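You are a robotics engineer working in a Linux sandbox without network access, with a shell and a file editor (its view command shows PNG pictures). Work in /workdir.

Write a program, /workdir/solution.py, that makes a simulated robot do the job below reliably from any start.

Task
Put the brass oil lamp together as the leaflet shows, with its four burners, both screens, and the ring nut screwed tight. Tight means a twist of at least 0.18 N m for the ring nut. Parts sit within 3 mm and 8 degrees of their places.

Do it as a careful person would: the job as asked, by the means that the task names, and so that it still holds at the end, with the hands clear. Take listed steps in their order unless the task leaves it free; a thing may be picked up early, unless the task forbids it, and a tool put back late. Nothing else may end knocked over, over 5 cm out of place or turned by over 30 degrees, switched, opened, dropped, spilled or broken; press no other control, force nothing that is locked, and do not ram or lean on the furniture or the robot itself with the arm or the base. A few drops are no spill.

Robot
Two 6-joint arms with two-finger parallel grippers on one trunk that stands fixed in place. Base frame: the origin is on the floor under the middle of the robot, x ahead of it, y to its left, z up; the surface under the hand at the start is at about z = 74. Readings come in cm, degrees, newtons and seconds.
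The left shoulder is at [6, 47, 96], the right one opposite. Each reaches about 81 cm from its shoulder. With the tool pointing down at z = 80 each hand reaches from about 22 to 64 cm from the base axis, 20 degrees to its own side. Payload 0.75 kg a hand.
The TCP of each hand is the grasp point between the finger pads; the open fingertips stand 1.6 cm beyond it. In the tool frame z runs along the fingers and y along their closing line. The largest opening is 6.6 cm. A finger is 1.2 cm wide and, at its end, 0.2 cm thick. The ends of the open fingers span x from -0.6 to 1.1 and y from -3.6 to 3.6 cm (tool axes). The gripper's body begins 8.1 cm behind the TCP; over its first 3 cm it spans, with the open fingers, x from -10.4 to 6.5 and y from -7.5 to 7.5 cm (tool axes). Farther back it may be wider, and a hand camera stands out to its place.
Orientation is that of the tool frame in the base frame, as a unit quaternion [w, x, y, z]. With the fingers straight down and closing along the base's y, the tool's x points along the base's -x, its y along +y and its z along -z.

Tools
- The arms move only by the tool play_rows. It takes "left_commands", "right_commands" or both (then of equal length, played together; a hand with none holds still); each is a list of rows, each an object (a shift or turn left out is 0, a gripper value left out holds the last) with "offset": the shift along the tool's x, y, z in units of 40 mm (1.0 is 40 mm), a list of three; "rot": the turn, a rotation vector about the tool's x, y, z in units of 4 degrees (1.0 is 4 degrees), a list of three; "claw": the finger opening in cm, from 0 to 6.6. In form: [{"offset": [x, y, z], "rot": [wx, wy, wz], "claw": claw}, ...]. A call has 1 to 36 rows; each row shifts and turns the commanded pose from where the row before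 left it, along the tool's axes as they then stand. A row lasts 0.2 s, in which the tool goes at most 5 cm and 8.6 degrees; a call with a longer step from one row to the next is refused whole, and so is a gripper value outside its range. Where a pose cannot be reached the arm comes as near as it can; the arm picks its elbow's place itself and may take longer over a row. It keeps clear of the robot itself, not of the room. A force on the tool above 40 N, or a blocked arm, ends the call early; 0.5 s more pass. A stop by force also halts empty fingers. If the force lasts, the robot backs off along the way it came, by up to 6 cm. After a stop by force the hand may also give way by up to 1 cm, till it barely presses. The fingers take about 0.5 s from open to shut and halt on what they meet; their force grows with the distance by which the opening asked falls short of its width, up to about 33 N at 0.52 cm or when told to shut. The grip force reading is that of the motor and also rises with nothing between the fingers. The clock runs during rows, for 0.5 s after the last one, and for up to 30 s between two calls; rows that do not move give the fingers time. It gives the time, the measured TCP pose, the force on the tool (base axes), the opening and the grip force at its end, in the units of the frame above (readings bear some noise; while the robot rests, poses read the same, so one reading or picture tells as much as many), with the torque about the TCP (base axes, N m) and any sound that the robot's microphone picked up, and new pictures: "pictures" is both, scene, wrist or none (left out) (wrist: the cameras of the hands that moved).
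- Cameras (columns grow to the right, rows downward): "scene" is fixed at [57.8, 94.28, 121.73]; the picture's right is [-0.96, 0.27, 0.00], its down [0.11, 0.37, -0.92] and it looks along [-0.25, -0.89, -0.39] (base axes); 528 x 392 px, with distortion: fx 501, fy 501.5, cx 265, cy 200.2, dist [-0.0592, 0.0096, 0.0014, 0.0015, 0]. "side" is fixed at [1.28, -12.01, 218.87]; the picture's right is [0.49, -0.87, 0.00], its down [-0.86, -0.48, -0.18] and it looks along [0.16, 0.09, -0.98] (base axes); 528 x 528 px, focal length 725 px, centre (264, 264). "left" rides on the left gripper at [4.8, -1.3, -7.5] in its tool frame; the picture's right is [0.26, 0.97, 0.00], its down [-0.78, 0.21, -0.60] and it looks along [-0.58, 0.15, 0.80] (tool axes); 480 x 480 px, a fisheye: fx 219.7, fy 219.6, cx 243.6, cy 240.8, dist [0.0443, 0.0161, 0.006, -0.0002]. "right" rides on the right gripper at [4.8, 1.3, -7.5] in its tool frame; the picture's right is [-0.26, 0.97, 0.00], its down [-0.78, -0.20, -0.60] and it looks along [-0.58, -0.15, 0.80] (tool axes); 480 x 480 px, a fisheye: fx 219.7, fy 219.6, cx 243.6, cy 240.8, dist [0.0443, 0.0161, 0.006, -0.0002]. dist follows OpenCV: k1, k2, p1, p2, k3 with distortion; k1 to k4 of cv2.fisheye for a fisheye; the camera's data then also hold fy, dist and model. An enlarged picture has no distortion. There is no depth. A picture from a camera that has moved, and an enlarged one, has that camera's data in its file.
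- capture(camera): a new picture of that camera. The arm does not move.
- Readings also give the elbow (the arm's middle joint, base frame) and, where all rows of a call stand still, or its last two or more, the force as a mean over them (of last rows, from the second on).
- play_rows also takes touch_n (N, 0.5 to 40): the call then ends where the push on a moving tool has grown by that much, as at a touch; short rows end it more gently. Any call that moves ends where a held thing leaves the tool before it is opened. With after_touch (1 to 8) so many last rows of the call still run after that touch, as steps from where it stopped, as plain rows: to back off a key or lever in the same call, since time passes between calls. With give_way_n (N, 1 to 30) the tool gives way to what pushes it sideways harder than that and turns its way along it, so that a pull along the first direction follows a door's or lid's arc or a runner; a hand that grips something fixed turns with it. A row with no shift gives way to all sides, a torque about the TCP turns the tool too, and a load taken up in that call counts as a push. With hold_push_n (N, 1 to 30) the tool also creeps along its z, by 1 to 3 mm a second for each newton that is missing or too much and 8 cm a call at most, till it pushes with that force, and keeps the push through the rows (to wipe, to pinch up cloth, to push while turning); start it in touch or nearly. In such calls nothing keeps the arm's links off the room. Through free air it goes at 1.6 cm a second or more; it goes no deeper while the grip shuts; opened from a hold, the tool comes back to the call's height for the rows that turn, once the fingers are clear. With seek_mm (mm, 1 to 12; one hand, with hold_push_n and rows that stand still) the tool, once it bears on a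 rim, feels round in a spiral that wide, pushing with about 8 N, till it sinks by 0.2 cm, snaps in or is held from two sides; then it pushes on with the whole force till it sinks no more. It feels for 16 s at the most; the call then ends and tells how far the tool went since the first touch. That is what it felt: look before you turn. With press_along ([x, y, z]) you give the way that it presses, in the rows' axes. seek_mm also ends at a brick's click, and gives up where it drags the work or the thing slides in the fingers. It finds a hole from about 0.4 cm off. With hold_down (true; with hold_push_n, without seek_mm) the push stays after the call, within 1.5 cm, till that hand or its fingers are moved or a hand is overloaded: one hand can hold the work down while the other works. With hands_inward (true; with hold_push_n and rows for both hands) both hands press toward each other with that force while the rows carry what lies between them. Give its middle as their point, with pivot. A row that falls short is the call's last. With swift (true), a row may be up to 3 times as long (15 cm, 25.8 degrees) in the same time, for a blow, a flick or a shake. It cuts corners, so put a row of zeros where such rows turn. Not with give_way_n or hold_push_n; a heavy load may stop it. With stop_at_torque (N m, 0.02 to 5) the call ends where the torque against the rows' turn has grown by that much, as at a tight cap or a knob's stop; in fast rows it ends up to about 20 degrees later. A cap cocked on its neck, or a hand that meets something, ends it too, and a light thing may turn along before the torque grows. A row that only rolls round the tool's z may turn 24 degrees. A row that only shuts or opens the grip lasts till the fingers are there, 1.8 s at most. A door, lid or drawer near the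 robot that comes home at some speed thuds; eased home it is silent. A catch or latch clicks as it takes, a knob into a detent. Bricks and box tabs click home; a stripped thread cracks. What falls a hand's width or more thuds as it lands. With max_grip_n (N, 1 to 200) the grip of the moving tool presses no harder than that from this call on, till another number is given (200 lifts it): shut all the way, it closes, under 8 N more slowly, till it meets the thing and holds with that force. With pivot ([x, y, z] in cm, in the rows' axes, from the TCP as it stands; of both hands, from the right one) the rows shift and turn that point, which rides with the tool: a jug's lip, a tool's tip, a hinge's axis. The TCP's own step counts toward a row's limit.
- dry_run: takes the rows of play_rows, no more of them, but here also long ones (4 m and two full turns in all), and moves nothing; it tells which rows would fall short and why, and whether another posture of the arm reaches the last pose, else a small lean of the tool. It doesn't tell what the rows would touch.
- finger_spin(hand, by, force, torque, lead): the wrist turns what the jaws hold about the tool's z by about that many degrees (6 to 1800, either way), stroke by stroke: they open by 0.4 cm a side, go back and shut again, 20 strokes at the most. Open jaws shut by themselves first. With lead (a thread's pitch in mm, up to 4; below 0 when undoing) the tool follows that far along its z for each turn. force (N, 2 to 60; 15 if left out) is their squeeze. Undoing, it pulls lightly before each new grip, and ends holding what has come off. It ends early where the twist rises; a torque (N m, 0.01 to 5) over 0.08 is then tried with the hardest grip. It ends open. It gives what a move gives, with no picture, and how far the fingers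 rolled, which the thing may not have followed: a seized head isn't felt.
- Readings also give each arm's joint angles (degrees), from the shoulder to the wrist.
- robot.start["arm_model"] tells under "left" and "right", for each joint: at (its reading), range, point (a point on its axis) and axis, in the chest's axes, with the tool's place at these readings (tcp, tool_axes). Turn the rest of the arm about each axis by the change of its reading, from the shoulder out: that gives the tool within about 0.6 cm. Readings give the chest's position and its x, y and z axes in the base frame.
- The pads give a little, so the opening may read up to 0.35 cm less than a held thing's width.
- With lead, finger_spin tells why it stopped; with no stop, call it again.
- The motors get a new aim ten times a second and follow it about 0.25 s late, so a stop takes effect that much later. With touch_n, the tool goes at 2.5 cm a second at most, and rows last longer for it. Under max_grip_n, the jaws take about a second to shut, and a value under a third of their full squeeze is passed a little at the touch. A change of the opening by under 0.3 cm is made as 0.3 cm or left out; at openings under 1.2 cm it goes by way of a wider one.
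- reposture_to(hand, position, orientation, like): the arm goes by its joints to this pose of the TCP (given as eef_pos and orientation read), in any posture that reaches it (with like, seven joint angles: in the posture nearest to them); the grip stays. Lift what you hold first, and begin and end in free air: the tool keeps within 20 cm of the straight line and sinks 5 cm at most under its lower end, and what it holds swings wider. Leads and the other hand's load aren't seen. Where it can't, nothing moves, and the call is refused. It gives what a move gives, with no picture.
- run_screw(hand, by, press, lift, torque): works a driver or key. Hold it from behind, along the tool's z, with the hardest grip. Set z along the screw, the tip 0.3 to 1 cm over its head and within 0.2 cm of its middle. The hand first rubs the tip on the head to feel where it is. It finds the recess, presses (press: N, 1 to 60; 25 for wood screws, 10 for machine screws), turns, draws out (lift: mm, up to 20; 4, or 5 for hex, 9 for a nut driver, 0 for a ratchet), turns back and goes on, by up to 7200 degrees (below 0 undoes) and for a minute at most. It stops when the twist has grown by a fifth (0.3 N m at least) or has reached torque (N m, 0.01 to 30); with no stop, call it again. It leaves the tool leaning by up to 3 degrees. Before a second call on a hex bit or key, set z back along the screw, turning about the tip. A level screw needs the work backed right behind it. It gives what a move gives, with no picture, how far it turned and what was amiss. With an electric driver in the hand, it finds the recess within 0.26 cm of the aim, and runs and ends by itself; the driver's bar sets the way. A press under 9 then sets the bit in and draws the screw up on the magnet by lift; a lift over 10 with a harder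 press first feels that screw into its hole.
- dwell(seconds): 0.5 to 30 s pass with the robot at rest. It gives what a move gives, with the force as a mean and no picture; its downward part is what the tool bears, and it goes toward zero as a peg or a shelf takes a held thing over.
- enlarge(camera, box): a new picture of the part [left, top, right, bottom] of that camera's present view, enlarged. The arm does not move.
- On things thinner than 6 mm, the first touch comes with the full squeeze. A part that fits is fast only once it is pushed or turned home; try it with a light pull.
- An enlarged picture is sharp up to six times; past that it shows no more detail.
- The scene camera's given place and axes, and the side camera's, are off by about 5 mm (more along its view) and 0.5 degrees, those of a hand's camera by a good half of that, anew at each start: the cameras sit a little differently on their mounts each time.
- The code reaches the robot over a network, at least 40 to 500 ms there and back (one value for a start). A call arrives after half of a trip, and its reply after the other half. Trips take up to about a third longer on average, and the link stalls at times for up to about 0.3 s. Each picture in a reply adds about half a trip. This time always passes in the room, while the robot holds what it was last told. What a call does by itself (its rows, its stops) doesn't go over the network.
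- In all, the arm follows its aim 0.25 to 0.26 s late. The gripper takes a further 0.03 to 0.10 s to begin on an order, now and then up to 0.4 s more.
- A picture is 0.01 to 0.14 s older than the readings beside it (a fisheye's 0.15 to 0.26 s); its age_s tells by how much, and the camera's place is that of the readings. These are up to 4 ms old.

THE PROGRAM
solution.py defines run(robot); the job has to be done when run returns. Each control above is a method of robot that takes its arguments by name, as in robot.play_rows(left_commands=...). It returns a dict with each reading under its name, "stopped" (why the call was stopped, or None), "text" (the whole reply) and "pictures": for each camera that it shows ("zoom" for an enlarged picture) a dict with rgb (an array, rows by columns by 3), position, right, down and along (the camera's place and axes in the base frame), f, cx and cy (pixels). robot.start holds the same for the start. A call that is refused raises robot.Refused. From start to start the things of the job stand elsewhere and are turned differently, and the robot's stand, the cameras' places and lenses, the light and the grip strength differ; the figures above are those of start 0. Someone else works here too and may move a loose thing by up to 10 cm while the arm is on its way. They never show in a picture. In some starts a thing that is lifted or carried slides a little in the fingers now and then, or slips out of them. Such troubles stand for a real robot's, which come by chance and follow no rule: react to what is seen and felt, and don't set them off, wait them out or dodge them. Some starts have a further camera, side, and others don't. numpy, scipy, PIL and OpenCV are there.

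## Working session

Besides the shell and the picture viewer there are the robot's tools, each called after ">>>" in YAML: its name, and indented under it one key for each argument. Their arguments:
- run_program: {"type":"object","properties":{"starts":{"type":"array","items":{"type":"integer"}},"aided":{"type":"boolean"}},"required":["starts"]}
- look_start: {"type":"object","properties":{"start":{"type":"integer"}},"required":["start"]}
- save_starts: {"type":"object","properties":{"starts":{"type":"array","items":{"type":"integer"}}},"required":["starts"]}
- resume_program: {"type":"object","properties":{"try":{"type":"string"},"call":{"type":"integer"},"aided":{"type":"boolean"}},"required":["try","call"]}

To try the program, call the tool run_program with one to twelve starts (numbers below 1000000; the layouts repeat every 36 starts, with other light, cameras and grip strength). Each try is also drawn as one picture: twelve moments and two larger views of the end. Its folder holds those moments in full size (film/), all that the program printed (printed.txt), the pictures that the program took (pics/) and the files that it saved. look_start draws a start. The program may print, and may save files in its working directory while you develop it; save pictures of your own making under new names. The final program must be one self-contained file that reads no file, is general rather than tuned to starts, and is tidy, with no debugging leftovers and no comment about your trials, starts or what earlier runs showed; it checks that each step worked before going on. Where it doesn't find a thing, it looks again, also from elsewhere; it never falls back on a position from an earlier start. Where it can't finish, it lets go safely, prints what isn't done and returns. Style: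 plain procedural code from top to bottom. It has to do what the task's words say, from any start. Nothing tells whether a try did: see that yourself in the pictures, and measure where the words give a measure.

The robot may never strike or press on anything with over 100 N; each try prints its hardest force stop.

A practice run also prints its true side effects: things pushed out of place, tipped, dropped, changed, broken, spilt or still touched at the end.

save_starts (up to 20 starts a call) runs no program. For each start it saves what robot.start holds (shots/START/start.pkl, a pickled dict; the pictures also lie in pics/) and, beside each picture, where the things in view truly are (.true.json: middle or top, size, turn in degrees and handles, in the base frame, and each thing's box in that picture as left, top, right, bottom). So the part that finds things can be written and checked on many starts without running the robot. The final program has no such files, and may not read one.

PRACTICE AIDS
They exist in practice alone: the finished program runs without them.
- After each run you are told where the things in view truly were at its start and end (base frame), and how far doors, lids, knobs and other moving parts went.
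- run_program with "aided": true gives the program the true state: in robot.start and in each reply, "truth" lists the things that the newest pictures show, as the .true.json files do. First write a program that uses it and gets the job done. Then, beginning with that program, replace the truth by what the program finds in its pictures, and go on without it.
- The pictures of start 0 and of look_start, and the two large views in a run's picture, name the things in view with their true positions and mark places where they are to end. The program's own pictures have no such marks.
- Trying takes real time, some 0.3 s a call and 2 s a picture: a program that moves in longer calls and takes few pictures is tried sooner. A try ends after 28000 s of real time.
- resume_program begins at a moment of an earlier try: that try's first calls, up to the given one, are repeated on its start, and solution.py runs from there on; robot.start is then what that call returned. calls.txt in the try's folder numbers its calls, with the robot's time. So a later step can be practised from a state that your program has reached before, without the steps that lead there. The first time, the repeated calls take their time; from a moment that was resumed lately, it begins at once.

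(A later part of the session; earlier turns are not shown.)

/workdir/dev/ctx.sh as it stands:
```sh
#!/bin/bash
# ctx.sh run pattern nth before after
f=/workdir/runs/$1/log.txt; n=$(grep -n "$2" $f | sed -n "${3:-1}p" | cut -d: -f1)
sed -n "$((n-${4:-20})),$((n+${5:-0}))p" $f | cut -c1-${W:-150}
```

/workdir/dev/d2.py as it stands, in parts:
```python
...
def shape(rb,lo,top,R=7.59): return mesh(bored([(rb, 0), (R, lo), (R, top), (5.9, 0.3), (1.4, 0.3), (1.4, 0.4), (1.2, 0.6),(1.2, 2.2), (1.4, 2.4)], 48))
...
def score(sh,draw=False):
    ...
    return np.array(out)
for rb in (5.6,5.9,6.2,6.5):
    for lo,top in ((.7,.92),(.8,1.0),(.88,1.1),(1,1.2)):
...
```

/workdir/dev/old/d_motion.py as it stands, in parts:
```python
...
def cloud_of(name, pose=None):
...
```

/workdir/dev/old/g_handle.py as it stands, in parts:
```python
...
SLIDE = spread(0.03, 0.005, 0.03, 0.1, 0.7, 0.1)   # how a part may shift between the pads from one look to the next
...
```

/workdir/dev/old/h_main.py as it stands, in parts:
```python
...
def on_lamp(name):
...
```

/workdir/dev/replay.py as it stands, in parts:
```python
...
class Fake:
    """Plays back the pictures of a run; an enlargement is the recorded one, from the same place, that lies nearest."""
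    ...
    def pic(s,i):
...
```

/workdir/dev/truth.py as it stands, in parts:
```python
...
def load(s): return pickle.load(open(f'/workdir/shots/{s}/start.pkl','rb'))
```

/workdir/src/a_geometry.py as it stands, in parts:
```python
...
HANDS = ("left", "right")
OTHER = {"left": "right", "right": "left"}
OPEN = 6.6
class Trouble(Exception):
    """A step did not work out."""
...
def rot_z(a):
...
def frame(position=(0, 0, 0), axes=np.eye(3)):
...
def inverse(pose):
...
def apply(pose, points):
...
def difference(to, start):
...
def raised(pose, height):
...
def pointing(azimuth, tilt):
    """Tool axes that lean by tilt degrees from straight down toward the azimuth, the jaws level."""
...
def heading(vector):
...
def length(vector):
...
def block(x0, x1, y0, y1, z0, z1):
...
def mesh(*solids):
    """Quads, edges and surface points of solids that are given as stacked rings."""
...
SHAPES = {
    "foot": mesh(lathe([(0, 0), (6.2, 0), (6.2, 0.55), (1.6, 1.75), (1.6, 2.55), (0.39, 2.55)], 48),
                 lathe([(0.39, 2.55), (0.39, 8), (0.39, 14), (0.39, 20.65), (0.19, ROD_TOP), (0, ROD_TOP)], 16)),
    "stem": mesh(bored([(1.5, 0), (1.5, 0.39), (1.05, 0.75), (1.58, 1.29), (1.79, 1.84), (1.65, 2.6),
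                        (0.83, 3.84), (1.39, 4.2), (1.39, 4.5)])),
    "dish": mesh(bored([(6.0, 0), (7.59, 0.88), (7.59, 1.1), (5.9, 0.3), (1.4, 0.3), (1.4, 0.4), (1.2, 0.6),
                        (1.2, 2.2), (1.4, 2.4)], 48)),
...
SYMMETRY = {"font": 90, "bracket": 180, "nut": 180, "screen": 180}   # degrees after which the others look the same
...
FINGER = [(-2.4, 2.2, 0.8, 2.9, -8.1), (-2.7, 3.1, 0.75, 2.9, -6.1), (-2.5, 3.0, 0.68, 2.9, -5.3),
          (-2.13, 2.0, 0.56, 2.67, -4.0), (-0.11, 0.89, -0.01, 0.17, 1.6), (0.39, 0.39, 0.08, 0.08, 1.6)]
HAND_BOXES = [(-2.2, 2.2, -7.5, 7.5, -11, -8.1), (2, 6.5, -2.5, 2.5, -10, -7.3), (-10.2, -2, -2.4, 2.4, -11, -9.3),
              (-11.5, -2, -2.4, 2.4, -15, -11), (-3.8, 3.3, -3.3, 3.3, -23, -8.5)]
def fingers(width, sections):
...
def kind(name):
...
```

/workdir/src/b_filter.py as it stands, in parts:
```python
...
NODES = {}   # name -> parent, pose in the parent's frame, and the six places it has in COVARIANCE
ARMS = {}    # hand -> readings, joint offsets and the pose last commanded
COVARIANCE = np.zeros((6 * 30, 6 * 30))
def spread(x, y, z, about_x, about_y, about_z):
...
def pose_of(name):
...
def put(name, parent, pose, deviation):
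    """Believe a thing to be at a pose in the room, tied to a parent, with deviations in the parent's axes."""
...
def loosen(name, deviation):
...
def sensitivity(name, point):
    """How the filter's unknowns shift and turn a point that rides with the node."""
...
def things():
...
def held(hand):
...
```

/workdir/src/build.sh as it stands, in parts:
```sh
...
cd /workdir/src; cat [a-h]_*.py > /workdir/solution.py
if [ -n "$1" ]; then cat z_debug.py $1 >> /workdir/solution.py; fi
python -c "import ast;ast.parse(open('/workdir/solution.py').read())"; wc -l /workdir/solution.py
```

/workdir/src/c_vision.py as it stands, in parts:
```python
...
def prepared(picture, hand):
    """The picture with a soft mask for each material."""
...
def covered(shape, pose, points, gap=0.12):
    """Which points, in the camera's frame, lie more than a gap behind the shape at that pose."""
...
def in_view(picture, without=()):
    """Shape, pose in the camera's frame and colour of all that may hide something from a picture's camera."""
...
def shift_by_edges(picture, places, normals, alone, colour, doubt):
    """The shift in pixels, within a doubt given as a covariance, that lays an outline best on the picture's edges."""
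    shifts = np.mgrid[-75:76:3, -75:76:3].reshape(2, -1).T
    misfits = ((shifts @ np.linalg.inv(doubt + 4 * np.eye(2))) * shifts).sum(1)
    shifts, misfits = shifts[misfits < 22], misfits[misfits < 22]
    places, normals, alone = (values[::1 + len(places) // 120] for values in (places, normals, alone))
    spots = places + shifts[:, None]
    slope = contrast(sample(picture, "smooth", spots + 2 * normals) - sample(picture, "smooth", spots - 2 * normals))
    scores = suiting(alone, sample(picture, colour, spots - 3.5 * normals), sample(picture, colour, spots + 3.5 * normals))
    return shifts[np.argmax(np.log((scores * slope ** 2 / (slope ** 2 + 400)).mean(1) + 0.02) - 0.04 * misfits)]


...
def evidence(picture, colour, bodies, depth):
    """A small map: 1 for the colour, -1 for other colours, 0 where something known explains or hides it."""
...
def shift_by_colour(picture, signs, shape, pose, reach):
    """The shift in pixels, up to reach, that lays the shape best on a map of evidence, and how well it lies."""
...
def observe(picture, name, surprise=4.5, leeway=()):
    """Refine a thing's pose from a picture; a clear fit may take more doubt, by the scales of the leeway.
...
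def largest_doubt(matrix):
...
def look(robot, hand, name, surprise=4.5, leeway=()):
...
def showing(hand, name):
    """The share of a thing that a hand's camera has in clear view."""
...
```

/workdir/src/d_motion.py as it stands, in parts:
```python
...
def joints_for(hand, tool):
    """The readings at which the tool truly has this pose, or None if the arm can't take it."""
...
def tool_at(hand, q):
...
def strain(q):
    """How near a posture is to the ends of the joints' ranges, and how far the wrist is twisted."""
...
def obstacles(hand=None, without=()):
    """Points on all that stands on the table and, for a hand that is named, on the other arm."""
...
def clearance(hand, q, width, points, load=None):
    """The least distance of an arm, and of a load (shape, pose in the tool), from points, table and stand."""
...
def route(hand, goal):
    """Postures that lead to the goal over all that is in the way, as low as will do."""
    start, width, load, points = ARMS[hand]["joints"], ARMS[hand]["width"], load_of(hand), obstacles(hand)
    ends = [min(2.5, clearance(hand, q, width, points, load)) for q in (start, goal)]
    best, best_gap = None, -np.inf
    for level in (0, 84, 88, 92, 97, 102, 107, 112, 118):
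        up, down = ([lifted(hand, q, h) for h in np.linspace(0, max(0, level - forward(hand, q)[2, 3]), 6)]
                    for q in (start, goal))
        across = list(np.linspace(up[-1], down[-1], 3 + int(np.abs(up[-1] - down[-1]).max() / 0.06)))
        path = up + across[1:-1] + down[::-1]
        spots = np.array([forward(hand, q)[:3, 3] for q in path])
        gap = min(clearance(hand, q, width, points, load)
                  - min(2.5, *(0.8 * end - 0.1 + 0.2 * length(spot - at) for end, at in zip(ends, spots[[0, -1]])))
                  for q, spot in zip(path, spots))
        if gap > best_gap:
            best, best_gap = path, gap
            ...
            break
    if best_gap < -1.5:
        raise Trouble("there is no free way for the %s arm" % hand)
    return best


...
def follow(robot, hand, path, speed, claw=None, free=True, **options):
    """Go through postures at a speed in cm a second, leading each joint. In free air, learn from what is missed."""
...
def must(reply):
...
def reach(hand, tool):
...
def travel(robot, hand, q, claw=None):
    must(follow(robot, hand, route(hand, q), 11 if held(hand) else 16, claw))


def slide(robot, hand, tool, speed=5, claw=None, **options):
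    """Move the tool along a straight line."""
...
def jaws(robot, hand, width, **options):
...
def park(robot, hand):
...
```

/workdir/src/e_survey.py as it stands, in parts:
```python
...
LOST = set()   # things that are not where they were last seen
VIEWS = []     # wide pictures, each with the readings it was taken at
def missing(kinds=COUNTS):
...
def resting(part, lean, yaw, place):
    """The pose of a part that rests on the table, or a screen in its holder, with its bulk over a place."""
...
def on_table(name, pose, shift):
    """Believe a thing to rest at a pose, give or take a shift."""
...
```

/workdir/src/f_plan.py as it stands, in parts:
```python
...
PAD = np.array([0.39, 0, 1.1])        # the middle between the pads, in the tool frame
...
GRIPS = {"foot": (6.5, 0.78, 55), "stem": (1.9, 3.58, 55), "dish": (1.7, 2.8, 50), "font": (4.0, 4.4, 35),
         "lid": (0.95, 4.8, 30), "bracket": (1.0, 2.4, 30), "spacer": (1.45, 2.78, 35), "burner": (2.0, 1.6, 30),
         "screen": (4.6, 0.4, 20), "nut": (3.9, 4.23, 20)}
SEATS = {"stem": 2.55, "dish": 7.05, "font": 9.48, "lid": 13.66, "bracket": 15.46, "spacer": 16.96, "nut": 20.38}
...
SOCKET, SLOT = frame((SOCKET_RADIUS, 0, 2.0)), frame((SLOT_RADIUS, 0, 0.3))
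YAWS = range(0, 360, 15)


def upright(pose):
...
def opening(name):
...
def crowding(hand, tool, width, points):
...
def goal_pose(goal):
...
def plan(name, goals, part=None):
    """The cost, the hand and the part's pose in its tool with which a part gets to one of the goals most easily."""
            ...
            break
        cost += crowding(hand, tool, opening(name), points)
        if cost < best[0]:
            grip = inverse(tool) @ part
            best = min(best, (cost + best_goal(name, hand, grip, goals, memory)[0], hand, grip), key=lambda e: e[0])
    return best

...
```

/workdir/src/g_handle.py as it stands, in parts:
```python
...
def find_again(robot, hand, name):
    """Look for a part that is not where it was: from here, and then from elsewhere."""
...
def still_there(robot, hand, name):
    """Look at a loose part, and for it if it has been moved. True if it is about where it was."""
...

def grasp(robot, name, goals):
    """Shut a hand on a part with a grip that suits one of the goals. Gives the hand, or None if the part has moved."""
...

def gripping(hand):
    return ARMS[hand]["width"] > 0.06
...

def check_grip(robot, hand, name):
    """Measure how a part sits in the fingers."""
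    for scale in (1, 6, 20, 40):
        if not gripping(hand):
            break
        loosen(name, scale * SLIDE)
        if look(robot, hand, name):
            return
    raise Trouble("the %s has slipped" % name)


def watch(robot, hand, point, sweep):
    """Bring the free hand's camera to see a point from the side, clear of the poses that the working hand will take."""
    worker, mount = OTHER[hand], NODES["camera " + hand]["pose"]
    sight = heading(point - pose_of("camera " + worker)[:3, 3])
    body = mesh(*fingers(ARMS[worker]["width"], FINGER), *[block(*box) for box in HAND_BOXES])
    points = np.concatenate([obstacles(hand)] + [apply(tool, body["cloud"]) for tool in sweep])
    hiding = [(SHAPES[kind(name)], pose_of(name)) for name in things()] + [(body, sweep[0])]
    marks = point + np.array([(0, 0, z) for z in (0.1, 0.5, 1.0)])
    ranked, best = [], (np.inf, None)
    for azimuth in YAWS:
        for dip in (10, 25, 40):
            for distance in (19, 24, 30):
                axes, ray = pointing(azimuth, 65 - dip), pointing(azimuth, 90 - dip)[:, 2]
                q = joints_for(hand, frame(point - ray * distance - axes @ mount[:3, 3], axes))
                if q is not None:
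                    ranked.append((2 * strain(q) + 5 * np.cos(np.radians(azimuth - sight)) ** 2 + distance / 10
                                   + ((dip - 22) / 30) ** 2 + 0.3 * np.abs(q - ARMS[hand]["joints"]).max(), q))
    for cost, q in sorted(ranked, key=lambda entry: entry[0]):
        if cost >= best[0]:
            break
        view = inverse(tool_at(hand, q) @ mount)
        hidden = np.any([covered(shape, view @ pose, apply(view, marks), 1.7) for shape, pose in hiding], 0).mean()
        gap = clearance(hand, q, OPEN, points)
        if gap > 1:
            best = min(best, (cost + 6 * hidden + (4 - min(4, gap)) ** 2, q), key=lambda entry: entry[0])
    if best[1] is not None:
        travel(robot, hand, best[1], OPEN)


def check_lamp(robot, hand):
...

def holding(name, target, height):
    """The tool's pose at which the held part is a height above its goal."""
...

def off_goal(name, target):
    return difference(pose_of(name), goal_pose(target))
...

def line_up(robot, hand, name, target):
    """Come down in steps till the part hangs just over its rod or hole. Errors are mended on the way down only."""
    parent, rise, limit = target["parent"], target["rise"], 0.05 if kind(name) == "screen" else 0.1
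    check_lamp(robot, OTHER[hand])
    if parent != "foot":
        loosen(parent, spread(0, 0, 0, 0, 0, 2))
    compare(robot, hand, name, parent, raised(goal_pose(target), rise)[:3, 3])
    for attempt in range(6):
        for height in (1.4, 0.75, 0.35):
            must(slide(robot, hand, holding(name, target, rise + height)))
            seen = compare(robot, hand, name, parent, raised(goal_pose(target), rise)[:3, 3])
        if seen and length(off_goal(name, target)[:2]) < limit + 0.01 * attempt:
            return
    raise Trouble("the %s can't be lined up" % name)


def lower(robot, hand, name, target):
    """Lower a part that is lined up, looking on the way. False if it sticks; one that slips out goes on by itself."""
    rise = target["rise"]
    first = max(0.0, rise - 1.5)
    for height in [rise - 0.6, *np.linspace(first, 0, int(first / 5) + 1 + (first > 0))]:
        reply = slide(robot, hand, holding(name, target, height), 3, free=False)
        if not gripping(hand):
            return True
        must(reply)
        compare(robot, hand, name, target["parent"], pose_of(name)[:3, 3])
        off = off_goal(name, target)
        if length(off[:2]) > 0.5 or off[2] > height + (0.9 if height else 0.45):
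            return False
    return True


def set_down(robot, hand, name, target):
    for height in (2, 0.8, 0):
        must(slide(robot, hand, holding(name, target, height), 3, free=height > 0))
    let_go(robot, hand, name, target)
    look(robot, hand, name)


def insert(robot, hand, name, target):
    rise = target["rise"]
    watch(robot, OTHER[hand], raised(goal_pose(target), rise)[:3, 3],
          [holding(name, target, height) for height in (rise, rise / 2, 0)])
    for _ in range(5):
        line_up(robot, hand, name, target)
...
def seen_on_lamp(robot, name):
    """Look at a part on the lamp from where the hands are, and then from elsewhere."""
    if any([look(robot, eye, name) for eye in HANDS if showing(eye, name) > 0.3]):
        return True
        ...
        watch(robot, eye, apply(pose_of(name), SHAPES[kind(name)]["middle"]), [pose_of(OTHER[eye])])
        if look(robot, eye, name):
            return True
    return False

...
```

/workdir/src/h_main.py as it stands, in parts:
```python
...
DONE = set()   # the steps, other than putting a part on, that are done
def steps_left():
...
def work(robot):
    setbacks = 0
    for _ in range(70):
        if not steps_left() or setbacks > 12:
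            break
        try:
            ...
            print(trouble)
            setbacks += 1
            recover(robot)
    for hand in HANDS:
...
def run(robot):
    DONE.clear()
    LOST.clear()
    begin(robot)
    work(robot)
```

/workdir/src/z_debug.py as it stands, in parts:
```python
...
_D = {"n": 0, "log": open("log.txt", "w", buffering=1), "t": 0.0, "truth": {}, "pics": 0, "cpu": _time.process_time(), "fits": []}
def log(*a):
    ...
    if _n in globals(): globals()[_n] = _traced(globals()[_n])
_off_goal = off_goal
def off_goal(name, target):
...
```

View /workdir/dev/g.png

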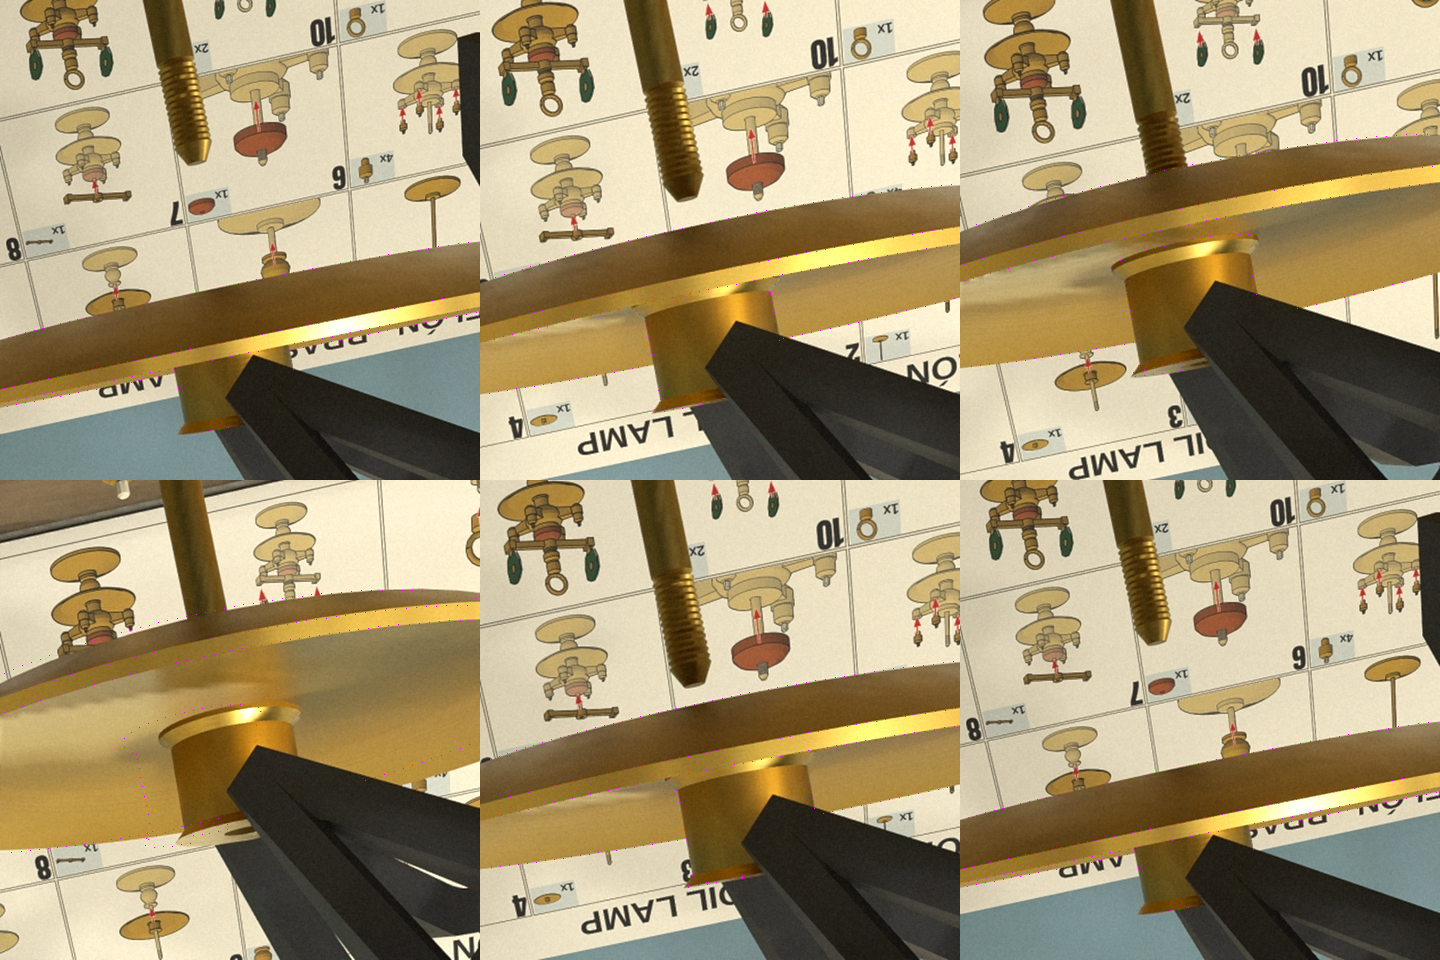

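```bash
cd /workdir/src; python - <<'E'
s=open('c_vision.py').read()
s=s.replace('''    return shifts[np.argmax(np.log((scores * slope ** 2 / (slope ** 2 + 400)).mean(1) + 0.02) - 0.04 * misfits)]
''','''    rarity = 1 / (((normals @ normals.T) ** 8).mean(1) + 0.15)   # a few edges across the others tell much
    scores = np.average(scores * slope ** 2 / (slope ** 2 + 400), axis=1, weights=rarity)
    return shifts[np.argmax(np.log(scores + 0.02) - 0.04 * misfits)]
''')
open('c_vision.py','w').write(s)
E
cd ../dev; python - <<'E'
s=open('d2.py').read()
s=s[:s.index('for rb in')]+'''
print(score(shape(5.95,.88,1.1)))
for rb in (5.8,5.9,6.0,6.1):
    for lo,top in ((.85,1.05),(.85,1.1),(.9,1.1),(.9,1.15)):
        o=score(shape(rb,lo,top)); print(rb,lo,top,o,'%.3f'%o[[0,1,2,4]].mean())
'''
open('d2.py','w').write(s)
E
python d2.py
```

```text
[0.67 0.6  0.62 0.56 0.68]
5.8 0.85 1.05 [0.52 0.46 0.47 0.41 0.5 ] 0.489
5.8 0.85 1.1 [0.56 0.55 0.58 0.55 0.63] 0.581
5.8 0.9 1.1 [0.67 0.58 0.61 0.55 0.65] 0.630
5.8 0.9 1.15 [0.66 0.52 0.6  0.56 0.55] 0.581
5.9 0.85 1.05 [0.58 0.45 0.5  0.49 0.5 ] 0.507
5.9 0.85 1.1 [0.57 0.57 0.62 0.59 0.64] 0.601
5.9 0.9 1.1 [0.67 0.6  0.62 0.56 0.67] 0.640
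5.9 0.9 1.15 [0.67 0.47 0.57 0.47 0.49] 0.548
6.0 0.85 1.05 [0.59 0.49 0.58 0.55 0.58] 0.561
6.0 0.85 1.1 [0.58 0.58 0.6  0.53 0.64] 0.602
6.0 0.9 1.1 [0.67 0.6  0.62 0.47 0.66] 0.636
6.0 0.9 1.15 [0.66 0.46 0.51 0.47 0.49] 0.530
6.1 0.85 1.05 [0.61 0.56 0.61 0.55 0.62] 0.597
6.1 0.85 1.1 [0.64 0.56 0.55 0.49 0.62] 0.594
6.1 0.9 1.1 [0.68 0.57 0.58 0.47 0.64] 0.616
6.1 0.9 1.15 [0.67 0.47 0.51 0.48 0.48] 0.533
```

```bash
cd /workdir/src; python - <<'E'
s=open('a_geometry.py').read()
s=s.replace("[(6.0, 0), (7.59, 0.88), (7.59, 1.1)","[(5.95, 0), (7.59, 0.9), (7.59, 1.1)")
open('a_geometry.py','w').write(s)

s=open('f_plan.py').read()
s=s.replace('''YAWS = range(0, 360, 15)
''','''YAWS = range(0, 360, 15)
TRIED = []   # the hand and the tool's pose of each grip so far: if a part is still there, another grip is preferred
''')
s=s.replace('''        cost += crowding(hand, tool, opening(name), points)
''','''        cost += crowding(hand, tool, opening(name), points)
        cost += sum(2.5 for other, pose in TRIED if other == hand and (np.abs(tool - pose) < (0.4, 0.4, 0.4, 1.6)).all())
''')
open('f_plan.py','w').write(s)

s=open('g_handle.py').read()
a=s.index('def grasp('); b=s.index('def gripping')
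s=s[:a]+'''def take_over(hand, name):
    """Believe a part to ride with the hand that has shut on it, which has drawn it to the middle between the pads."""
    part, tool, spot = pose_of(name), pose_of(hand), (0, 0, GRIPS[kind(name)][0])
    turn = 0
    if kind(name) == "nut" and not upright(part):   # fingers that come far askew push it round by its body
        askew = (heading(tool[:3, 1]) - heading(part[:3, 0]) + 90) % 180 - 90
        turn = askew - np.clip(askew, -25, 25)
    part = frame(apply(part, spot), rot_z(np.radians(turn)) @ part[:3, :3]) @ frame(-np.array(spot))
    part[:3, 3] -= tool[:3, 1] * apply(inverse(tool) @ part, spot)[1]
    put(name, hand, part, spread(0.15, 0.04, 0.15, 0.8, 3, 3 if kind(name) in SYMMETRY else 0.8)
        + abs(turn) * spread(0, 0.02, 0, 0.2, 0, 0.3))


def grasp(robot, name, goals):
    """Shut a hand on a part with a grip that suits one of the goals. Gives the hand, or None if the part has moved."""
    def aim(distance):
        tool = pose_of(name) @ inverse(grip)
        return tool @ frame((0, 0, -distance)) if name == "foot" else raised(tool, distance)

    _, hand, grip = plan(name, goals)
    if hand is None:
        raise Trouble("no hand can take the " + name)
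    TRIED.append((hand, aim(0)))
    park(robot, OTHER[hand])
    travel(robot, hand, reach(hand, aim(7)), opening(name))
    if not still_there(robot, hand, name):
        return None
    must(slide(robot, hand, aim(4.5)))
    for distance in (2.5, 1.0):
        must(slide(robot, hand, aim(distance)))
        expected = aim(0)
        if look(robot, hand, name, leeway=(3,)) is False or length(difference(aim(0), expected)[:3]) > 0.7:
            raise Trouble("the %s is not between the fingers" % name)
    must(slide(robot, hand, aim(0.4)))
    for _ in range(4):
        must(slide(robot, hand, aim(0.05)))
        if (np.abs(apply(inverse(aim(0)) @ pose_of(hand), PAD) - PAD) < (0.22, 0.45, 0.22)).all():
            break
    jaws(robot, hand, 0)
    if abs(ARMS[hand]["width"] + 0.1 - GRIPS[kind(name)][1]) > 0.4:
        raise Trouble("the grip on the %s is amiss" % name)
    take_over(hand, name)
    return hand


'''+s[b:]

a=s.index('def check_grip('); b=s.index('def holding')
s=s[:a]+'''def check_grip(robot, hand, name):
    """Measure how a part sits in the fingers. If that can't be made out, the width has to show that it is there."""
    loosen(name, SLIDE)
    if gripping(hand) and (look(robot, hand, name, leeway=(1.5,)) or look(robot, hand, name, leeway=(5, 10))):
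        return
    if not gripping(hand) or abs(ARMS[hand]["width"] + 0.1 - GRIPS[kind(name)][1]) > 0.4:
        raise Trouble("the %s has slipped" % name)
    loosen(name, 5 * SLIDE)


def viewpoints(hand, point, sweep, elsewhere):
    """Postures from which the free hand's camera sees a point from the side, the best first."""
    worker, mount = OTHER[hand], NODES["camera " + hand]["pose"]
    sight, present = (heading(point - pose_of("camera " + eye)[:3, 3]) for eye in (worker, hand))
    body = mesh(*fingers(ARMS[worker]["width"], FINGER), *[block(*box) for box in HAND_BOXES])
    points = np.concatenate([obstacles(hand)] + [apply(tool, body["cloud"]) for tool in sweep])
    hiding = [(SHAPES[kind(name)], pose_of(name)) for name in things()] + [(body, sweep[0])]
    marks = point + np.array([(0, 0, z) for z in (0.1, 0.5, 1.0)])
    ranked, found = [], []
    for azimuth in YAWS:
        cost = 5 * np.cos(np.radians(azimuth - sight)) ** 2 + 8 * elsewhere * np.cos(np.radians(azimuth - present)) ** 2
        for dip in (10, 25, 40):
            for distance in (19, 24, 30):
                axes, ray = pointing(azimuth, 65 - dip), pointing(azimuth, 90 - dip)[:, 2]
                q = joints_for(hand, frame(point - ray * distance - axes @ mount[:3, 3], axes))
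                if q is not None:
                    ranked.append((cost + 2 * strain(q) + distance / 10 + ((dip - 22) / 30) ** 2
                                   + 0.3 * np.abs(q - ARMS[hand]["joints"]).max(), q))
    for cost, q in sorted(ranked, key=lambda entry: entry[0]) + [(np.inf, None)]:
        while found and found[0][0] <= cost:
            yield found.pop(0)[1]
        gap = 0 if q is None else clearance(hand, q, OPEN, points)
        if gap > 1:
            view = inverse(tool_at(hand, q) @ mount)
            hidden = np.any([covered(shape, view @ pose, apply(view, marks), 1.7) for shape, pose in hiding], 0).mean()
            found = sorted(found + [(cost + 6 * hidden + (4 - min(4, gap)) ** 2, q)], key=lambda entry: entry[0])


def watch(robot, hand, point, sweep, elsewhere=False):
    """Bring the free hand's camera to see a point, clear of the poses that the working hand will take."""
    for q, _ in zip(viewpoints(hand, point, sweep, elsewhere), range(15)):
        path = route(hand, q)
        if path is not None:
            must(follow(robot, hand, path, 16, OPEN))
            return


def top_part():
    return max(filter(on_lamp, SEATS), key=SEATS.get, default="foot")


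def check_lamp(robot, hand):
    """See that the lamp still stands where it stood."""
    expected = pose_of("foot")[:3, 3]
    loosen("foot", spread(0.2, 0.2, 0, 0, 0, 0))
    marks = dict.fromkeys([name for name in ("font", top_part()) if on_lamp(name)] + ["foot"])
    for leeway in ((), (3, 10)):
        if any(any([look(robot, eye, name, leeway=leeway) for name in marks]) for eye in (hand, OTHER[hand])):
            break
    else:
        if not on_lamp("stem"):
            find_again(robot, hand, "foot")
    if length(pose_of("foot")[:3, 3] - expected) > 2:
        DONE.discard("foot")
        raise Trouble("the lamp has been moved")


def compare(robot, hand, name, parent, point):
    """With both cameras, measure round a point a held part and what it is to go onto. True if that was clear."""
    loosen(name, SLIDE)
    cloud = cloud_of(name)
    near = cloud[np.linalg.norm(cloud - apply(pose_of(name), (0, 0, 1)), axis=1) < 4]
    pictures = [close_picture(robot, eye, np.r_[points, [point, point - (0, 0, 2)]], 1.0)
                for eye, points in ((OTHER[hand], cloud if name == "dish" else near), (hand, near))]
    part_seen = [observe(picture, name, leeway=(2,)) for picture in pictures]
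    if not any(part_seen):
        check_grip(robot, hand, name)
        return False
    if parent == "foot" and on_lamp("stem"):
        for picture in pictures:
            observe(picture, top_part())
    parent_seen = [observe(picture, parent, leeway=(1.5,)) for picture in pictures]
    return any(parent_seen) and largest_doubt((sensitivity(name, point) - sensitivity(parent, point))[:2]) < 0.12


'''+s[b:]

a=s.index('def line_up('); b=s.index('def set_down')
s=s[:a]+'''def line_up(robot, hand, name, target):
    """Come down in steps till the part hangs just over its rod or hole. Errors are mended on the way down only."""
    parent, rise, limit = target["parent"], target["rise"], 0.05 if kind(name) == "screen" else 0.1
    for attempt in range(7):
        if attempt == 0 or attempt % 2 == 0 and not clear:
            if attempt:
                must(slide(robot, hand, holding(name, target, rise + 1.5)))
                watch(robot, OTHER[hand], raised(goal_pose(target), rise)[:3, 3], sweep_of(name, target), True)
            check_lamp(robot, OTHER[hand])
            if parent != "foot":
                loosen(parent, spread(0, 0, 0, 0, 0, 2))
            compare(robot, hand, name, parent, raised(goal_pose(target), rise)[:3, 3])
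        for height in (1.4, 0.75, 0.35):
            must(slide(robot, hand, holding(name, target, rise + height)))
            clear = compare(robot, hand, name, parent, raised(goal_pose(target), rise)[:3, 3])
        off = off_goal(name, target)
        if clear and length(off[:2]) < limit + 0.01 * attempt and length(off[3:5]) < 0.04:
            return
    raise Trouble("the %s can't be lined up" % name)


def lower(robot, hand, name, target):
    """Lower a part that is lined up, looking on the way. False if it sticks; one that slips out goes on by itself."""
    rise = target["rise"]
    first = max(0.0, rise - 1.5)
    for height in [rise - 0.6, *np.linspace(first, 0, int(first / 5) + 1 + (first > 0))]:
        reply = slide(robot, hand, holding(name, target, height), 3, free=False)
        if not gripping(hand):
            return True
        must(reply)
        compare(robot, hand, name, target["parent"], pose_of(name)[:3, 3])
        off = off_goal(name, target)
        if length(off[:2]) > 0.5 or off[2] > height + (0.9 if height else 0.45) or np.degrees(length(off[3:5])) > 7:
            return False
    return True


'''+s[b:]
s=s.replace('''def off_goal(name''','''def sweep_of(name, target):
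    return [holding(name, target, target["rise"] * share) for share in (1, 0.5, 0)]


def off_goal(name''')
s=s.replace('''    watch(robot, OTHER[hand], raised(goal_pose(target), rise)[:3, 3],
          [holding(name, target, height) for height in (rise, rise / 2, 0)])
''','''    watch(robot, OTHER[hand], raised(goal_pose(target), rise)[:3, 3], sweep_of(name, target))
''')
s=s.replace('''    if any([look(robot, eye, name) for eye in HANDS if showing(eye, name) > 0.3]):''','''    if any([look(robot, eye, name, leeway=(2,)) for eye in HANDS if showing(eye, name) > 0.3]):''')
s=s.replace('''        if look(robot, eye, name):
            return True
    return False''','''        if look(robot, eye, name, leeway=(2,)):
            return True
    return False''')
open('g_handle.py','w').write(s)

s=open('d_motion.py').read()
s=s.replace('''    """Postures that lead to the goal over all that is in the way, as low as will do."""''','''    """Postures that lead to the goal over all that is in the way, as low as will do, or None."""''')
s=s.replace('''    if best_gap < -1.5:
        raise Trouble("there is no free way for the %s arm" % hand)
    return best
''','''    return best if best_gap > -1.5 else None
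''')
s=s.replace('''    must(follow(robot, hand, route(hand, q), 11 if held(hand) else 16, claw))
''','''    path = route(hand, q)
    if path is None:
        raise Trouble("there is no free way for the %s arm" % hand)
    must(follow(robot, hand, path, 11 if held(hand) else 16, claw))
''')
open('d_motion.py','w').write(s)

s=open('h_main.py').read()
s=s.replace('''    setbacks = 0
    for _ in range(70):
        if not steps_left() or setbacks > 12:
            break''','''    setbacks = []
    for _ in range(70):
        if not steps_left() or len(setbacks) > 16 or any(setbacks.count(one) > 4 for one in setbacks):
            break''')
s=s.replace('''            setbacks += 1
''','''            setbacks += [str(trouble)] * (3 if str(trouble).startswith("not found") else 1)
''')
s=s.replace('''    DONE.clear()
    LOST.clear()
''','''    for memory in (DONE, LOST, TRIED, VIEWS):
        memory.clear()
''')
open('h_main.py','w').write(s)

s=open('z_debug.py').read()
s=s.replace('''_off_goal = off_goal''','''_compare = compare
def compare(robot, hand, name, parent, point):
    r = _compare(robot, hand, name, parent, point)
    log("  compare", name, r, "doubt %.3f" % largest_doubt((sensitivity(name, point) - sensitivity(parent, point))[:2])); return r
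_close_picture = close_picture
def close_picture(robot, hand, points, margin):
    _pickle.dump((NODES, {h: {k: v for k, v in a.items() if k != "lens"} for h, a in ARMS.items()}, COVARIANCE.astype(np.float32), LOST), open("st_%d.pkl" % (_D["pics"] + 1), "wb"))
    return _close_picture(robot, hand, points, margin)
_off_goal = off_goal''')
open('z_debug.py','w').write(s)
E
./build.sh x_run.py; cat x_run.py; ls ../runs/022_start7 | grep -v "^f[0-9]" | head -8; du -sh ../runs/022_start7
```

```text
2014 /workdir/solution.py
_run = run
def run(robot):
    robot = _Spy(robot)
    try: _run(robot)
    except Exception: print(_tb.format_exc()[-700:]); log(_tb.format_exc())
    report(all_truth(robot))
    print("t", _D["t"], "pics", _D["pics"], "cpu %.0f" % (_time.process_time() - _D["cpu"]))
calls.txt
film
film.png
log.txt
pics
printed.txt
solution.py
state_02foot.pkl
264M	../runs/022_start7
```

>>> run_program:
  starts: [2,0]
  aided: true

```text
start 2: the program ran to its end; ended at 1203 s after 836 calls; force stops 0; side effects: none; picture: runs/026_start2/film.png
truly, at the start (base frame, cm): lamp foot middle [38.2, 9.9, 84.5], turned 169.0 degrees; baluster stem middle [49.9, 4.1, 76.2], turned 169.0 degrees; drip dish middle [34.8, 39.9, 75.2], turned 122.0 degrees; oil font middle [54.1, 26.2, 76.1], turned 10.0 degrees; wick burner middle [24.6, 15.5, 75.6], turned -116.0 degrees; wick burner middle [53.5, -14.8, 75.6], turned -152.0 degrees; wick burner middle [44.2, 25.3, 75.6], turned 70.0 degrees; wick burner middle [49.4, 9.4, 75.6], turned 85.0 degrees; copper lid middle [60.3, 39.8, 74.9], turned -71.0 degrees; screen bracket middle [48.5, -24.8, 74.7], turned 31.0 degrees; ball spacer middle [27.9, -22.3, 75.4], turned -127.0 degrees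; green screen middle [41.1, -5.0, 78.2], turned -91.0 degrees; green screen middle [41.0, -11.0, 78.2], turned -91.0 degrees; ring nut middle [61.1, -6.3, 74.9], turned 72.0 degrees; burner holder middle [35.3, -7.6, 74.8], turned -91.0 degrees; leaflet middle [76.4, 5.1, 87.3], turned -90.0 degrees
truly, at the end (base frame, cm): lamp foot middle [38.1, 9.9, 84.5], turned 169.0 degrees; baluster stem middle [38.2, 9.9, 78.8], turned 124.0 degrees; drip dish middle [38.1, 9.9, 82.3], turned 136.0 degrees; oil font middle [38.2, 9.9, 85.6], turned -15.0 degrees; wick burner middle [43.5, 13.0, 87.1], turned -40.0 degrees; wick burner middle [32.8, 6.8, 87.1], turned -136.0 degrees; wick burner middle [35.1, 15.2, 87.1], turned 70.0 degrees; wick burner middle [41.3, 4.5, 87.1], turned -125.0 degrees; copper lid middle [38.2, 9.9, 88.6], turned -100.0 degrees; screen bracket middle [38.2, 9.9, 90.2], turned -15.0 degrees; ball spacer middle [38.2, 9.9, 92.3], turned 158.0 degrees; green screen middle [45.6, 7.9, 93.4], turned 165.0 degrees; green screen middle [30.9, 11.8, 93.4], turned -15.0 degrees; ring nut middle [38.1, 10.0, 96.7], turned 102.0 degrees
the lamp is put together
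t 1202.2 pics 456 cpu 248

start 0: the program ran to its end; ended at 957 s after 765 calls; force stops 0; side effects: none; picture: runs/026_start0/film.png
truly, at the start (base frame, cm): lamp foot middle [27.6, -0.4, 84.5], turned -89.0 degrees; baluster stem middle [20.4, 19.4, 76.2], turned -78.0 degrees; drip dish middle [30.9, 36.5, 75.2], turned 148.0 degrees; oil font middle [37.8, 18.6, 76.1], turned -2.0 degrees; wick burner middle [43.1, 4.8, 75.6], turned 166.0 degrees; wick burner middle [34.1, 9.1, 75.6], turned 20.0 degrees; wick burner middle [28.4, 14.6, 75.6], turned 82.0 degrees; wick burner middle [42.6, -31.1, 75.6], turned -30.0 degrees; copper lid middle [49.7, 27.9, 74.9], turned -88.0 degrees; screen bracket middle [26.5, -29.0, 74.7], turned 12.0 degrees; ball spacer middle [52.0, -27.6, 75.4], turned 48.0 degrees; green screen middle [37.1, -12.7, 78.2], turned -87.0 degrees; green screen middle [37.4, -18.7, 78.2], turned -87.0 degrees; ring nut middle [39.4, -2.5, 74.9], turned -165.0 degrees; burner holder middle [31.5, -15.7, 74.8], turned -87.0 degrees; leaflet middle [69.3, 0.9, 87.3], turned -76.0 degrees
truly, at the end (base frame, cm): lamp foot middle [27.4, -2.5, 84.5], turned -89.0 degrees; baluster stem middle [27.4, -2.5, 78.8], turned -47.0 degrees; drip dish middle [27.3, -2.5, 82.3], turned -27.0 degrees; oil font middle [27.4, -2.5, 85.6], turned 1.0 degrees; wick burner middle [22.9, 1.8, 87.1], turned 168.0 degrees; wick burner middle [31.7, 1.9, 87.1], turned 21.0 degrees; wick burner middle [31.8, -6.9, 87.1], turned 97.0 degrees; wick burner middle [23.1, -7.0, 87.1], turned 15.0 degrees; copper lid middle [27.4, -2.5, 88.6], turned -132.0 degrees; screen bracket middle [28.0, -26.2, 74.7], turned 5.0 degrees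; ball spacer middle [52.0, -27.6, 75.4], turned 48.0 degrees; green screen middle [37.1, -12.7, 78.2], turned -87.0 degrees; green screen middle [37.4, -18.7, 78.2], turned -87.0 degrees; ring nut middle [39.4, -2.5, 74.9], turned -165.0 degrees; burner holder middle [31.5, -15.7, 74.8], turned -87.0 degrees
the dish can't be lined up
the arm was stopped: stopped in row 7 (right hand): the held thing left the tool; the commanded pose is now the measured one
not found: bracket
not found: bracket
not done: bracket, spacer, nut, tightening, screen 1, screen 2, inspection
t 956.5 pics 452 cpu 199
```

```bash
cd /workdir; cat > dev/brief.sh <<'E'
#!/bin/bash
# brief.sh run pattern nth before after : log without the bulk
W=400 /workdir/dev/ctx.sh "$@" | sed -e 's/true \[[^]]*\] yaw [^ ]* //' -e 's/ moved .* tilt / tilt /' -e 's/call [0-9]* //' -e 's/  */ /g' | cut -c1-${W:-130}
E
chmod +x dev/brief.sh; dev/brief.sh 026_start0 "line_up\|can't be lined" 1 32 0 | grep -v -- "->"; echo; dev/brief.sh 026_start0 "held thing left" 1 8 50 | grep -v -- "->" | head -60
```

```text
 301.3 fit f247 pic 148 left dish: e0.69 f0.72 s0.2 n246
 301.3 fit f248 pic 147 right stem: none
 301.3 fit f249 pic 148 left stem: none
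 301.3 fit f250 pic 147 right foot: e0.84 f0.98 s0.7 n137
 301.3 fit f251 pic 148 left foot: none
 301.3 compare dish False doubt 0.128
 303.6 move left [26.93 -2.02 98.57] az -104 tilt 45 miss [-0.06 0.05 -0.06] 0.2 F [1.4, -1.7, 2.2] w 2.59
 303.6 fit f252 pic 149 right dish: e0.67 f0.72 s0.6 n246
 303.6 fit f253 pic 150 left dish: e0.68 f0.72 s0.1 n248
 303.6 fit f254 pic 149 right stem: none
 303.6 fit f255 pic 150 left stem: none
 303.6 fit f256 pic 149 right foot: e0.84 f0.99 s0.6 n128
 303.6 fit f257 pic 150 left foot: none
 303.6 compare dish False doubt 0.124
 305.4 move left [27.02 -2.06 98.25] az -104 tilt 45 miss [0.05 0.01 0.02] 0.3 F [2.5, -1.9, 1.8] w 2.59
 305.4 fit f258 pic 151 right dish: e0.67 f0.71 s0.7 n247
 305.4 fit f259 pic 152 left dish: e0.68 f0.72 s0.1 n247
 305.4 fit f260 pic 151 right stem: none
 305.4 fit f261 pic 152 left stem: none
 305.4 fit f262 pic 151 right foot: e0.84 f0.99 s0.5 n125
 305.4 fit f263 pic 152 left foot: none
 305.4 compare dish False doubt 0.122
 305.4 off dish [ 0.08 0.04 14.42] [0.1 0.25 0.2 ]
 305.4 < insert TROUBLE the dish can't be lined up

 752.4 fit f644 pic 343 right bracket: e0.83 f0.96 s0.7 n235
 753.8 move right [ 26.61 -28.93 76.51] az -56 tilt 0 miss [0.04 0.04 0.01] 0.1 F [-4.8, -3.1, 4.9] w 4.42
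 754.8 move right [ 26.54 -29.07 76.21] az 90 tilt 0 miss [-0.02 -0.11 0.05] 0.2 F [2.8, 0.9, 4.9] w 4.42
 758.2 move right [ 26.43 -29.21 80.16] az -3 tilt 0 miss [-0.12 -0.09 -0.05] 0.1 F [-0.3, -0.5, -9.8] w 2.34
 758.2 fit f645 pic 344 right bracket: e0.82 f0.92 s0.7 n244
 761.4 STOPPED stopped in row 7 (right hand): the held thing left the tool; the commanded pose is now the measured one
 761.4 move right [ 29.36 -22.93 87.21] az 22 tilt 0 miss [ 2.01 -20.35 -13.07] 9.4 F [3.7, 3.5, 1.4] w 0.0
 761.4 < move TROUBLE the arm was stopped: stopped in row 7 (right hand): the held thing left the tool; the commanded pose is now 
 761.4 == TROUBLE the arm was stopped: stopped in row 7 (right hand): the held thing left the tool; the commanded pose is now the 
 761.4 > free_hand right
 762.4 > lose bracket
 764.6 move right [ 29.48 -22.69 91.83] az 46 tilt 1 miss [0.13 0.25 0.63] 1.3 F [0.5, 0.5, -6.2] w 3.01
 764.6 > take_command right
 765.5 STATE 14bracket call 603
 765.5 == work_on bracket cpu 172
 765.5 > search
 768.3 move right [ 30.15 -41.97 105.76] az 1 tilt 10 miss [ 0.15 0.03 -0.26] 0.3 F [7.3, 2.5, 2.6] w 6.59
 769.3 move left [ 30.06 42.01 105.53] az 2 tilt 9 miss [ 0.06 0.01 -0.47] 0.7 F [-6.9, 2.4, -5.3] w 6.59
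 769.3 > scan left
 770.6 move right [ 29.95 -42.01 106.02] az -1 tilt 10 miss [-0.05 -0.01 0.02] 0.2 F [3.3, 0.1, -1.7] w 6.59
 770.6 > scan right
 770.6 fit f646 pic 347 right screen 2: e0.79 f0.97 s0.7 n122
 775.1 move left [ 36.1 12.98 105.66] az -9 tilt 15 miss [ 0.1 -0.02 -0.34] 0.5 F [-7.4, 11.0, -5.5] w 6.59
 775.1 > scan left
 775.1 fit f647 pic 350 left nut: e0.75 f0.99 s0.5 n171
 779.0 move left [ 30.22 41.87 105.67] az 0 tilt 10 miss [ 0.2 -0.11 -0.34] 0.5 F [8.5, -3.5, 4.0] w 6.59
 782.3 move right [ 35.97 -12.85 106.2 ] az 11 tilt 15 miss [-0.04 0.13 0.16] 0.4 F [-5.6, -8.9, -5.0] w 6.59
 782.3 > scan right
 782.3 fit f648 pic 352 right screen 1: e0.81 f0.88 s0.8 n177
 782.3 fit f649 pic 353 right screen 2: e0.83 f0.98 s0.6 n167
 782.3 fit f650 pic 354 right nut: e0.83 f0.97 s1.0 n221
 782.3 fit f651 pic 355 right spacer: e0.74 f0.99 s0.7 n196
 788.8 move right [ 29.68 -42.04 105.96] az -0 tilt 10 miss [-0.28 -0.03 -0.09] 0.4 F [6.3, 3.0, 4.2] w 6.59
 793.5 move left [ 49.99 33.01 106.62] az -106 tilt 25 miss [-0. 0.02 -0.38] 0.4 F [-16.3, 0.9, -7.9] w 6.59
 793.5 > scan left
 798.6 move left [ 30.25 41.98 105.72] az 0 tilt 10 miss [ 0.25 -0.02 -0.28] 0.3 F [7.4, -0.2, 4.5] w 6.59
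 803.3 move right [ 49.99 -33.04 107.06] az 105 tilt 25 miss [-0.02 -0.03 0.05] 0.1 F [-10.0, -0.2, -3.7] w 6.59
 803.3 > scan right
 803.3 fit f652 pic 364 right screen 1: e0.82 f0.99 s0.6 n224
 803.3 fit f653 pic 365 right screen 2: e0.78 f0.99 s0.5 n240
 803.3 fit f654 pic 366 right nut: e0.79 f0.93 s0.6 n206
 803.3 fit f655 pic 367 right spacer: e0.80 f0.96 s1.1 n163
 810.7 move right [ 30.07 -41.95 106.07] az -1 tilt 10 miss [0.04 0.08 0.01] 0.3 F [7.0, 1.2, 4.2] w 6.59
 813.4 move left [ 44.04 25.94 107.48] az 37 tilt 10 miss [ 0.04 -0.06 -0.52] 0.4 F [-11.7, 8.2, -8.1] w 6.59
 813.4 > scan left
```

```bash
cd /workdir; r=runs/026_start0; ls $r/pics | grep -v json | awk -F_ '$1>=0' | sort -n | sed -n '349,375p' | tr '\n' ' '; cat > dev/pp.py <<'E'
import sys,glob,os,cv2,numpy as np
run=sys.argv[1]; nc=int(sys.argv[2]); sc=float(sys.argv[3])
fs=[f for f in sorted(glob.glob(f'/workdir/runs/{run}/pics/*.png'),key=lambda f:int(os.path.basename(f).split('_')[0])) if not os.path.basename(f).startswith('000')]
ims=[]
for i in sys.argv[4:]:
    im=cv2.resize(cv2.imread(fs[int(i)-1]),(int(480*sc),)*2,interpolation=cv2.INTER_AREA); cv2.putText(im,i,(3,14),0,.5,(0,255,255),1); ims.append(im)
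while len(ims)%nc: ims.append(0*ims[0])
cv2.imwrite('/workdir/dev/g.png',np.vstack([np.hstack(ims[k:k+nc]) for k in range(0,len(ims),nc)]))
E
python dev/pp.py 026_start0 4 0.7 346 348 351 356 357 358 363 368
```

```text
652_left.png 654_right.png 655_zoom.png 656_zoom.png 658_left.png 659_zoom.png 663_right.png 664_zoom.png 665_zoom.png 666_zoom.png 667_zoom.png 668_zoom.png 669_zoom.png 670_zoom.png 671_zoom.png 672_zoom.png 673_zoom.png 676_left.png 679_right.png 680_zoom.png 681_zoom.png 682_zoom.png 683_zoom.png 684_zoom.png 685_zoom.png 686_zoom.png 687_zoom.png 
```

View /workdir/dev/g.png

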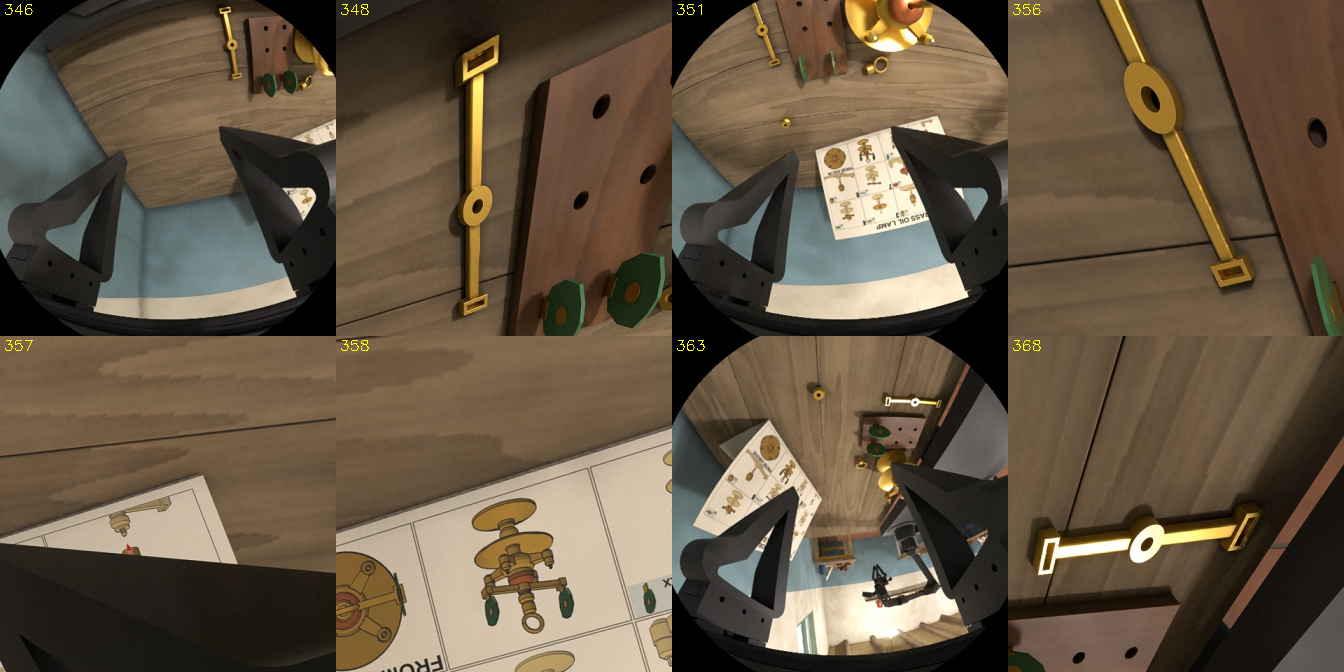

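```bash
cd /workdir/dev; cat >> replay.py <<'E'
def at(run,i,hand):
    """The state just before enlargement i, and that picture."""
    F=Fake(run); n,a,c,l=pickle.load(open(f'/workdir/runs/{run}/st_{i}.pkl','rb'))
    NODES.clear();NODES.update(n);ARMS.update(a);COVARIANCE[:]=c;LOST.clear();LOST.update(l)
    for h in HANDS: ARMS[h]['lens']=F.start['pictures'][h]
    return prepared(F.pic(i),hand)
E
cat > t1.py <<'E'
from replay import *
import replay
p=at('026_start0',348,'right')
print(LOST,missing(),pose_of('bracket'))
view=inverse(pose_of('camera right'))
signs=evidence(p,'brass',in_view(p,LOST),20)
for yaw in (0,5,10):
    pose=resting('bracket',0,yaw,np.array([28,-26.2])); print(shift_by_colour(p,signs,SHAPES['bracket'],view@pose,70))
on_table('bracket guess',pose,.4); print(showing('right','bracket guess'))
E
python t1.py
```

```text
{'bracket'} ['bracket'] [[  0.99  -0.17  -0.01  28.98]
 [  0.17   0.99   0.   -22.99]
 [  0.01  -0.01   1.    85.05]
 [  0.     0.     0.     1.  ]]
(array([ -3., -15.]), 0.4728107750415802)
(array([  3., -18.]), 0.751834511756897)
(array([  6., -18.]), 0.4285013675689697)
0.74
```

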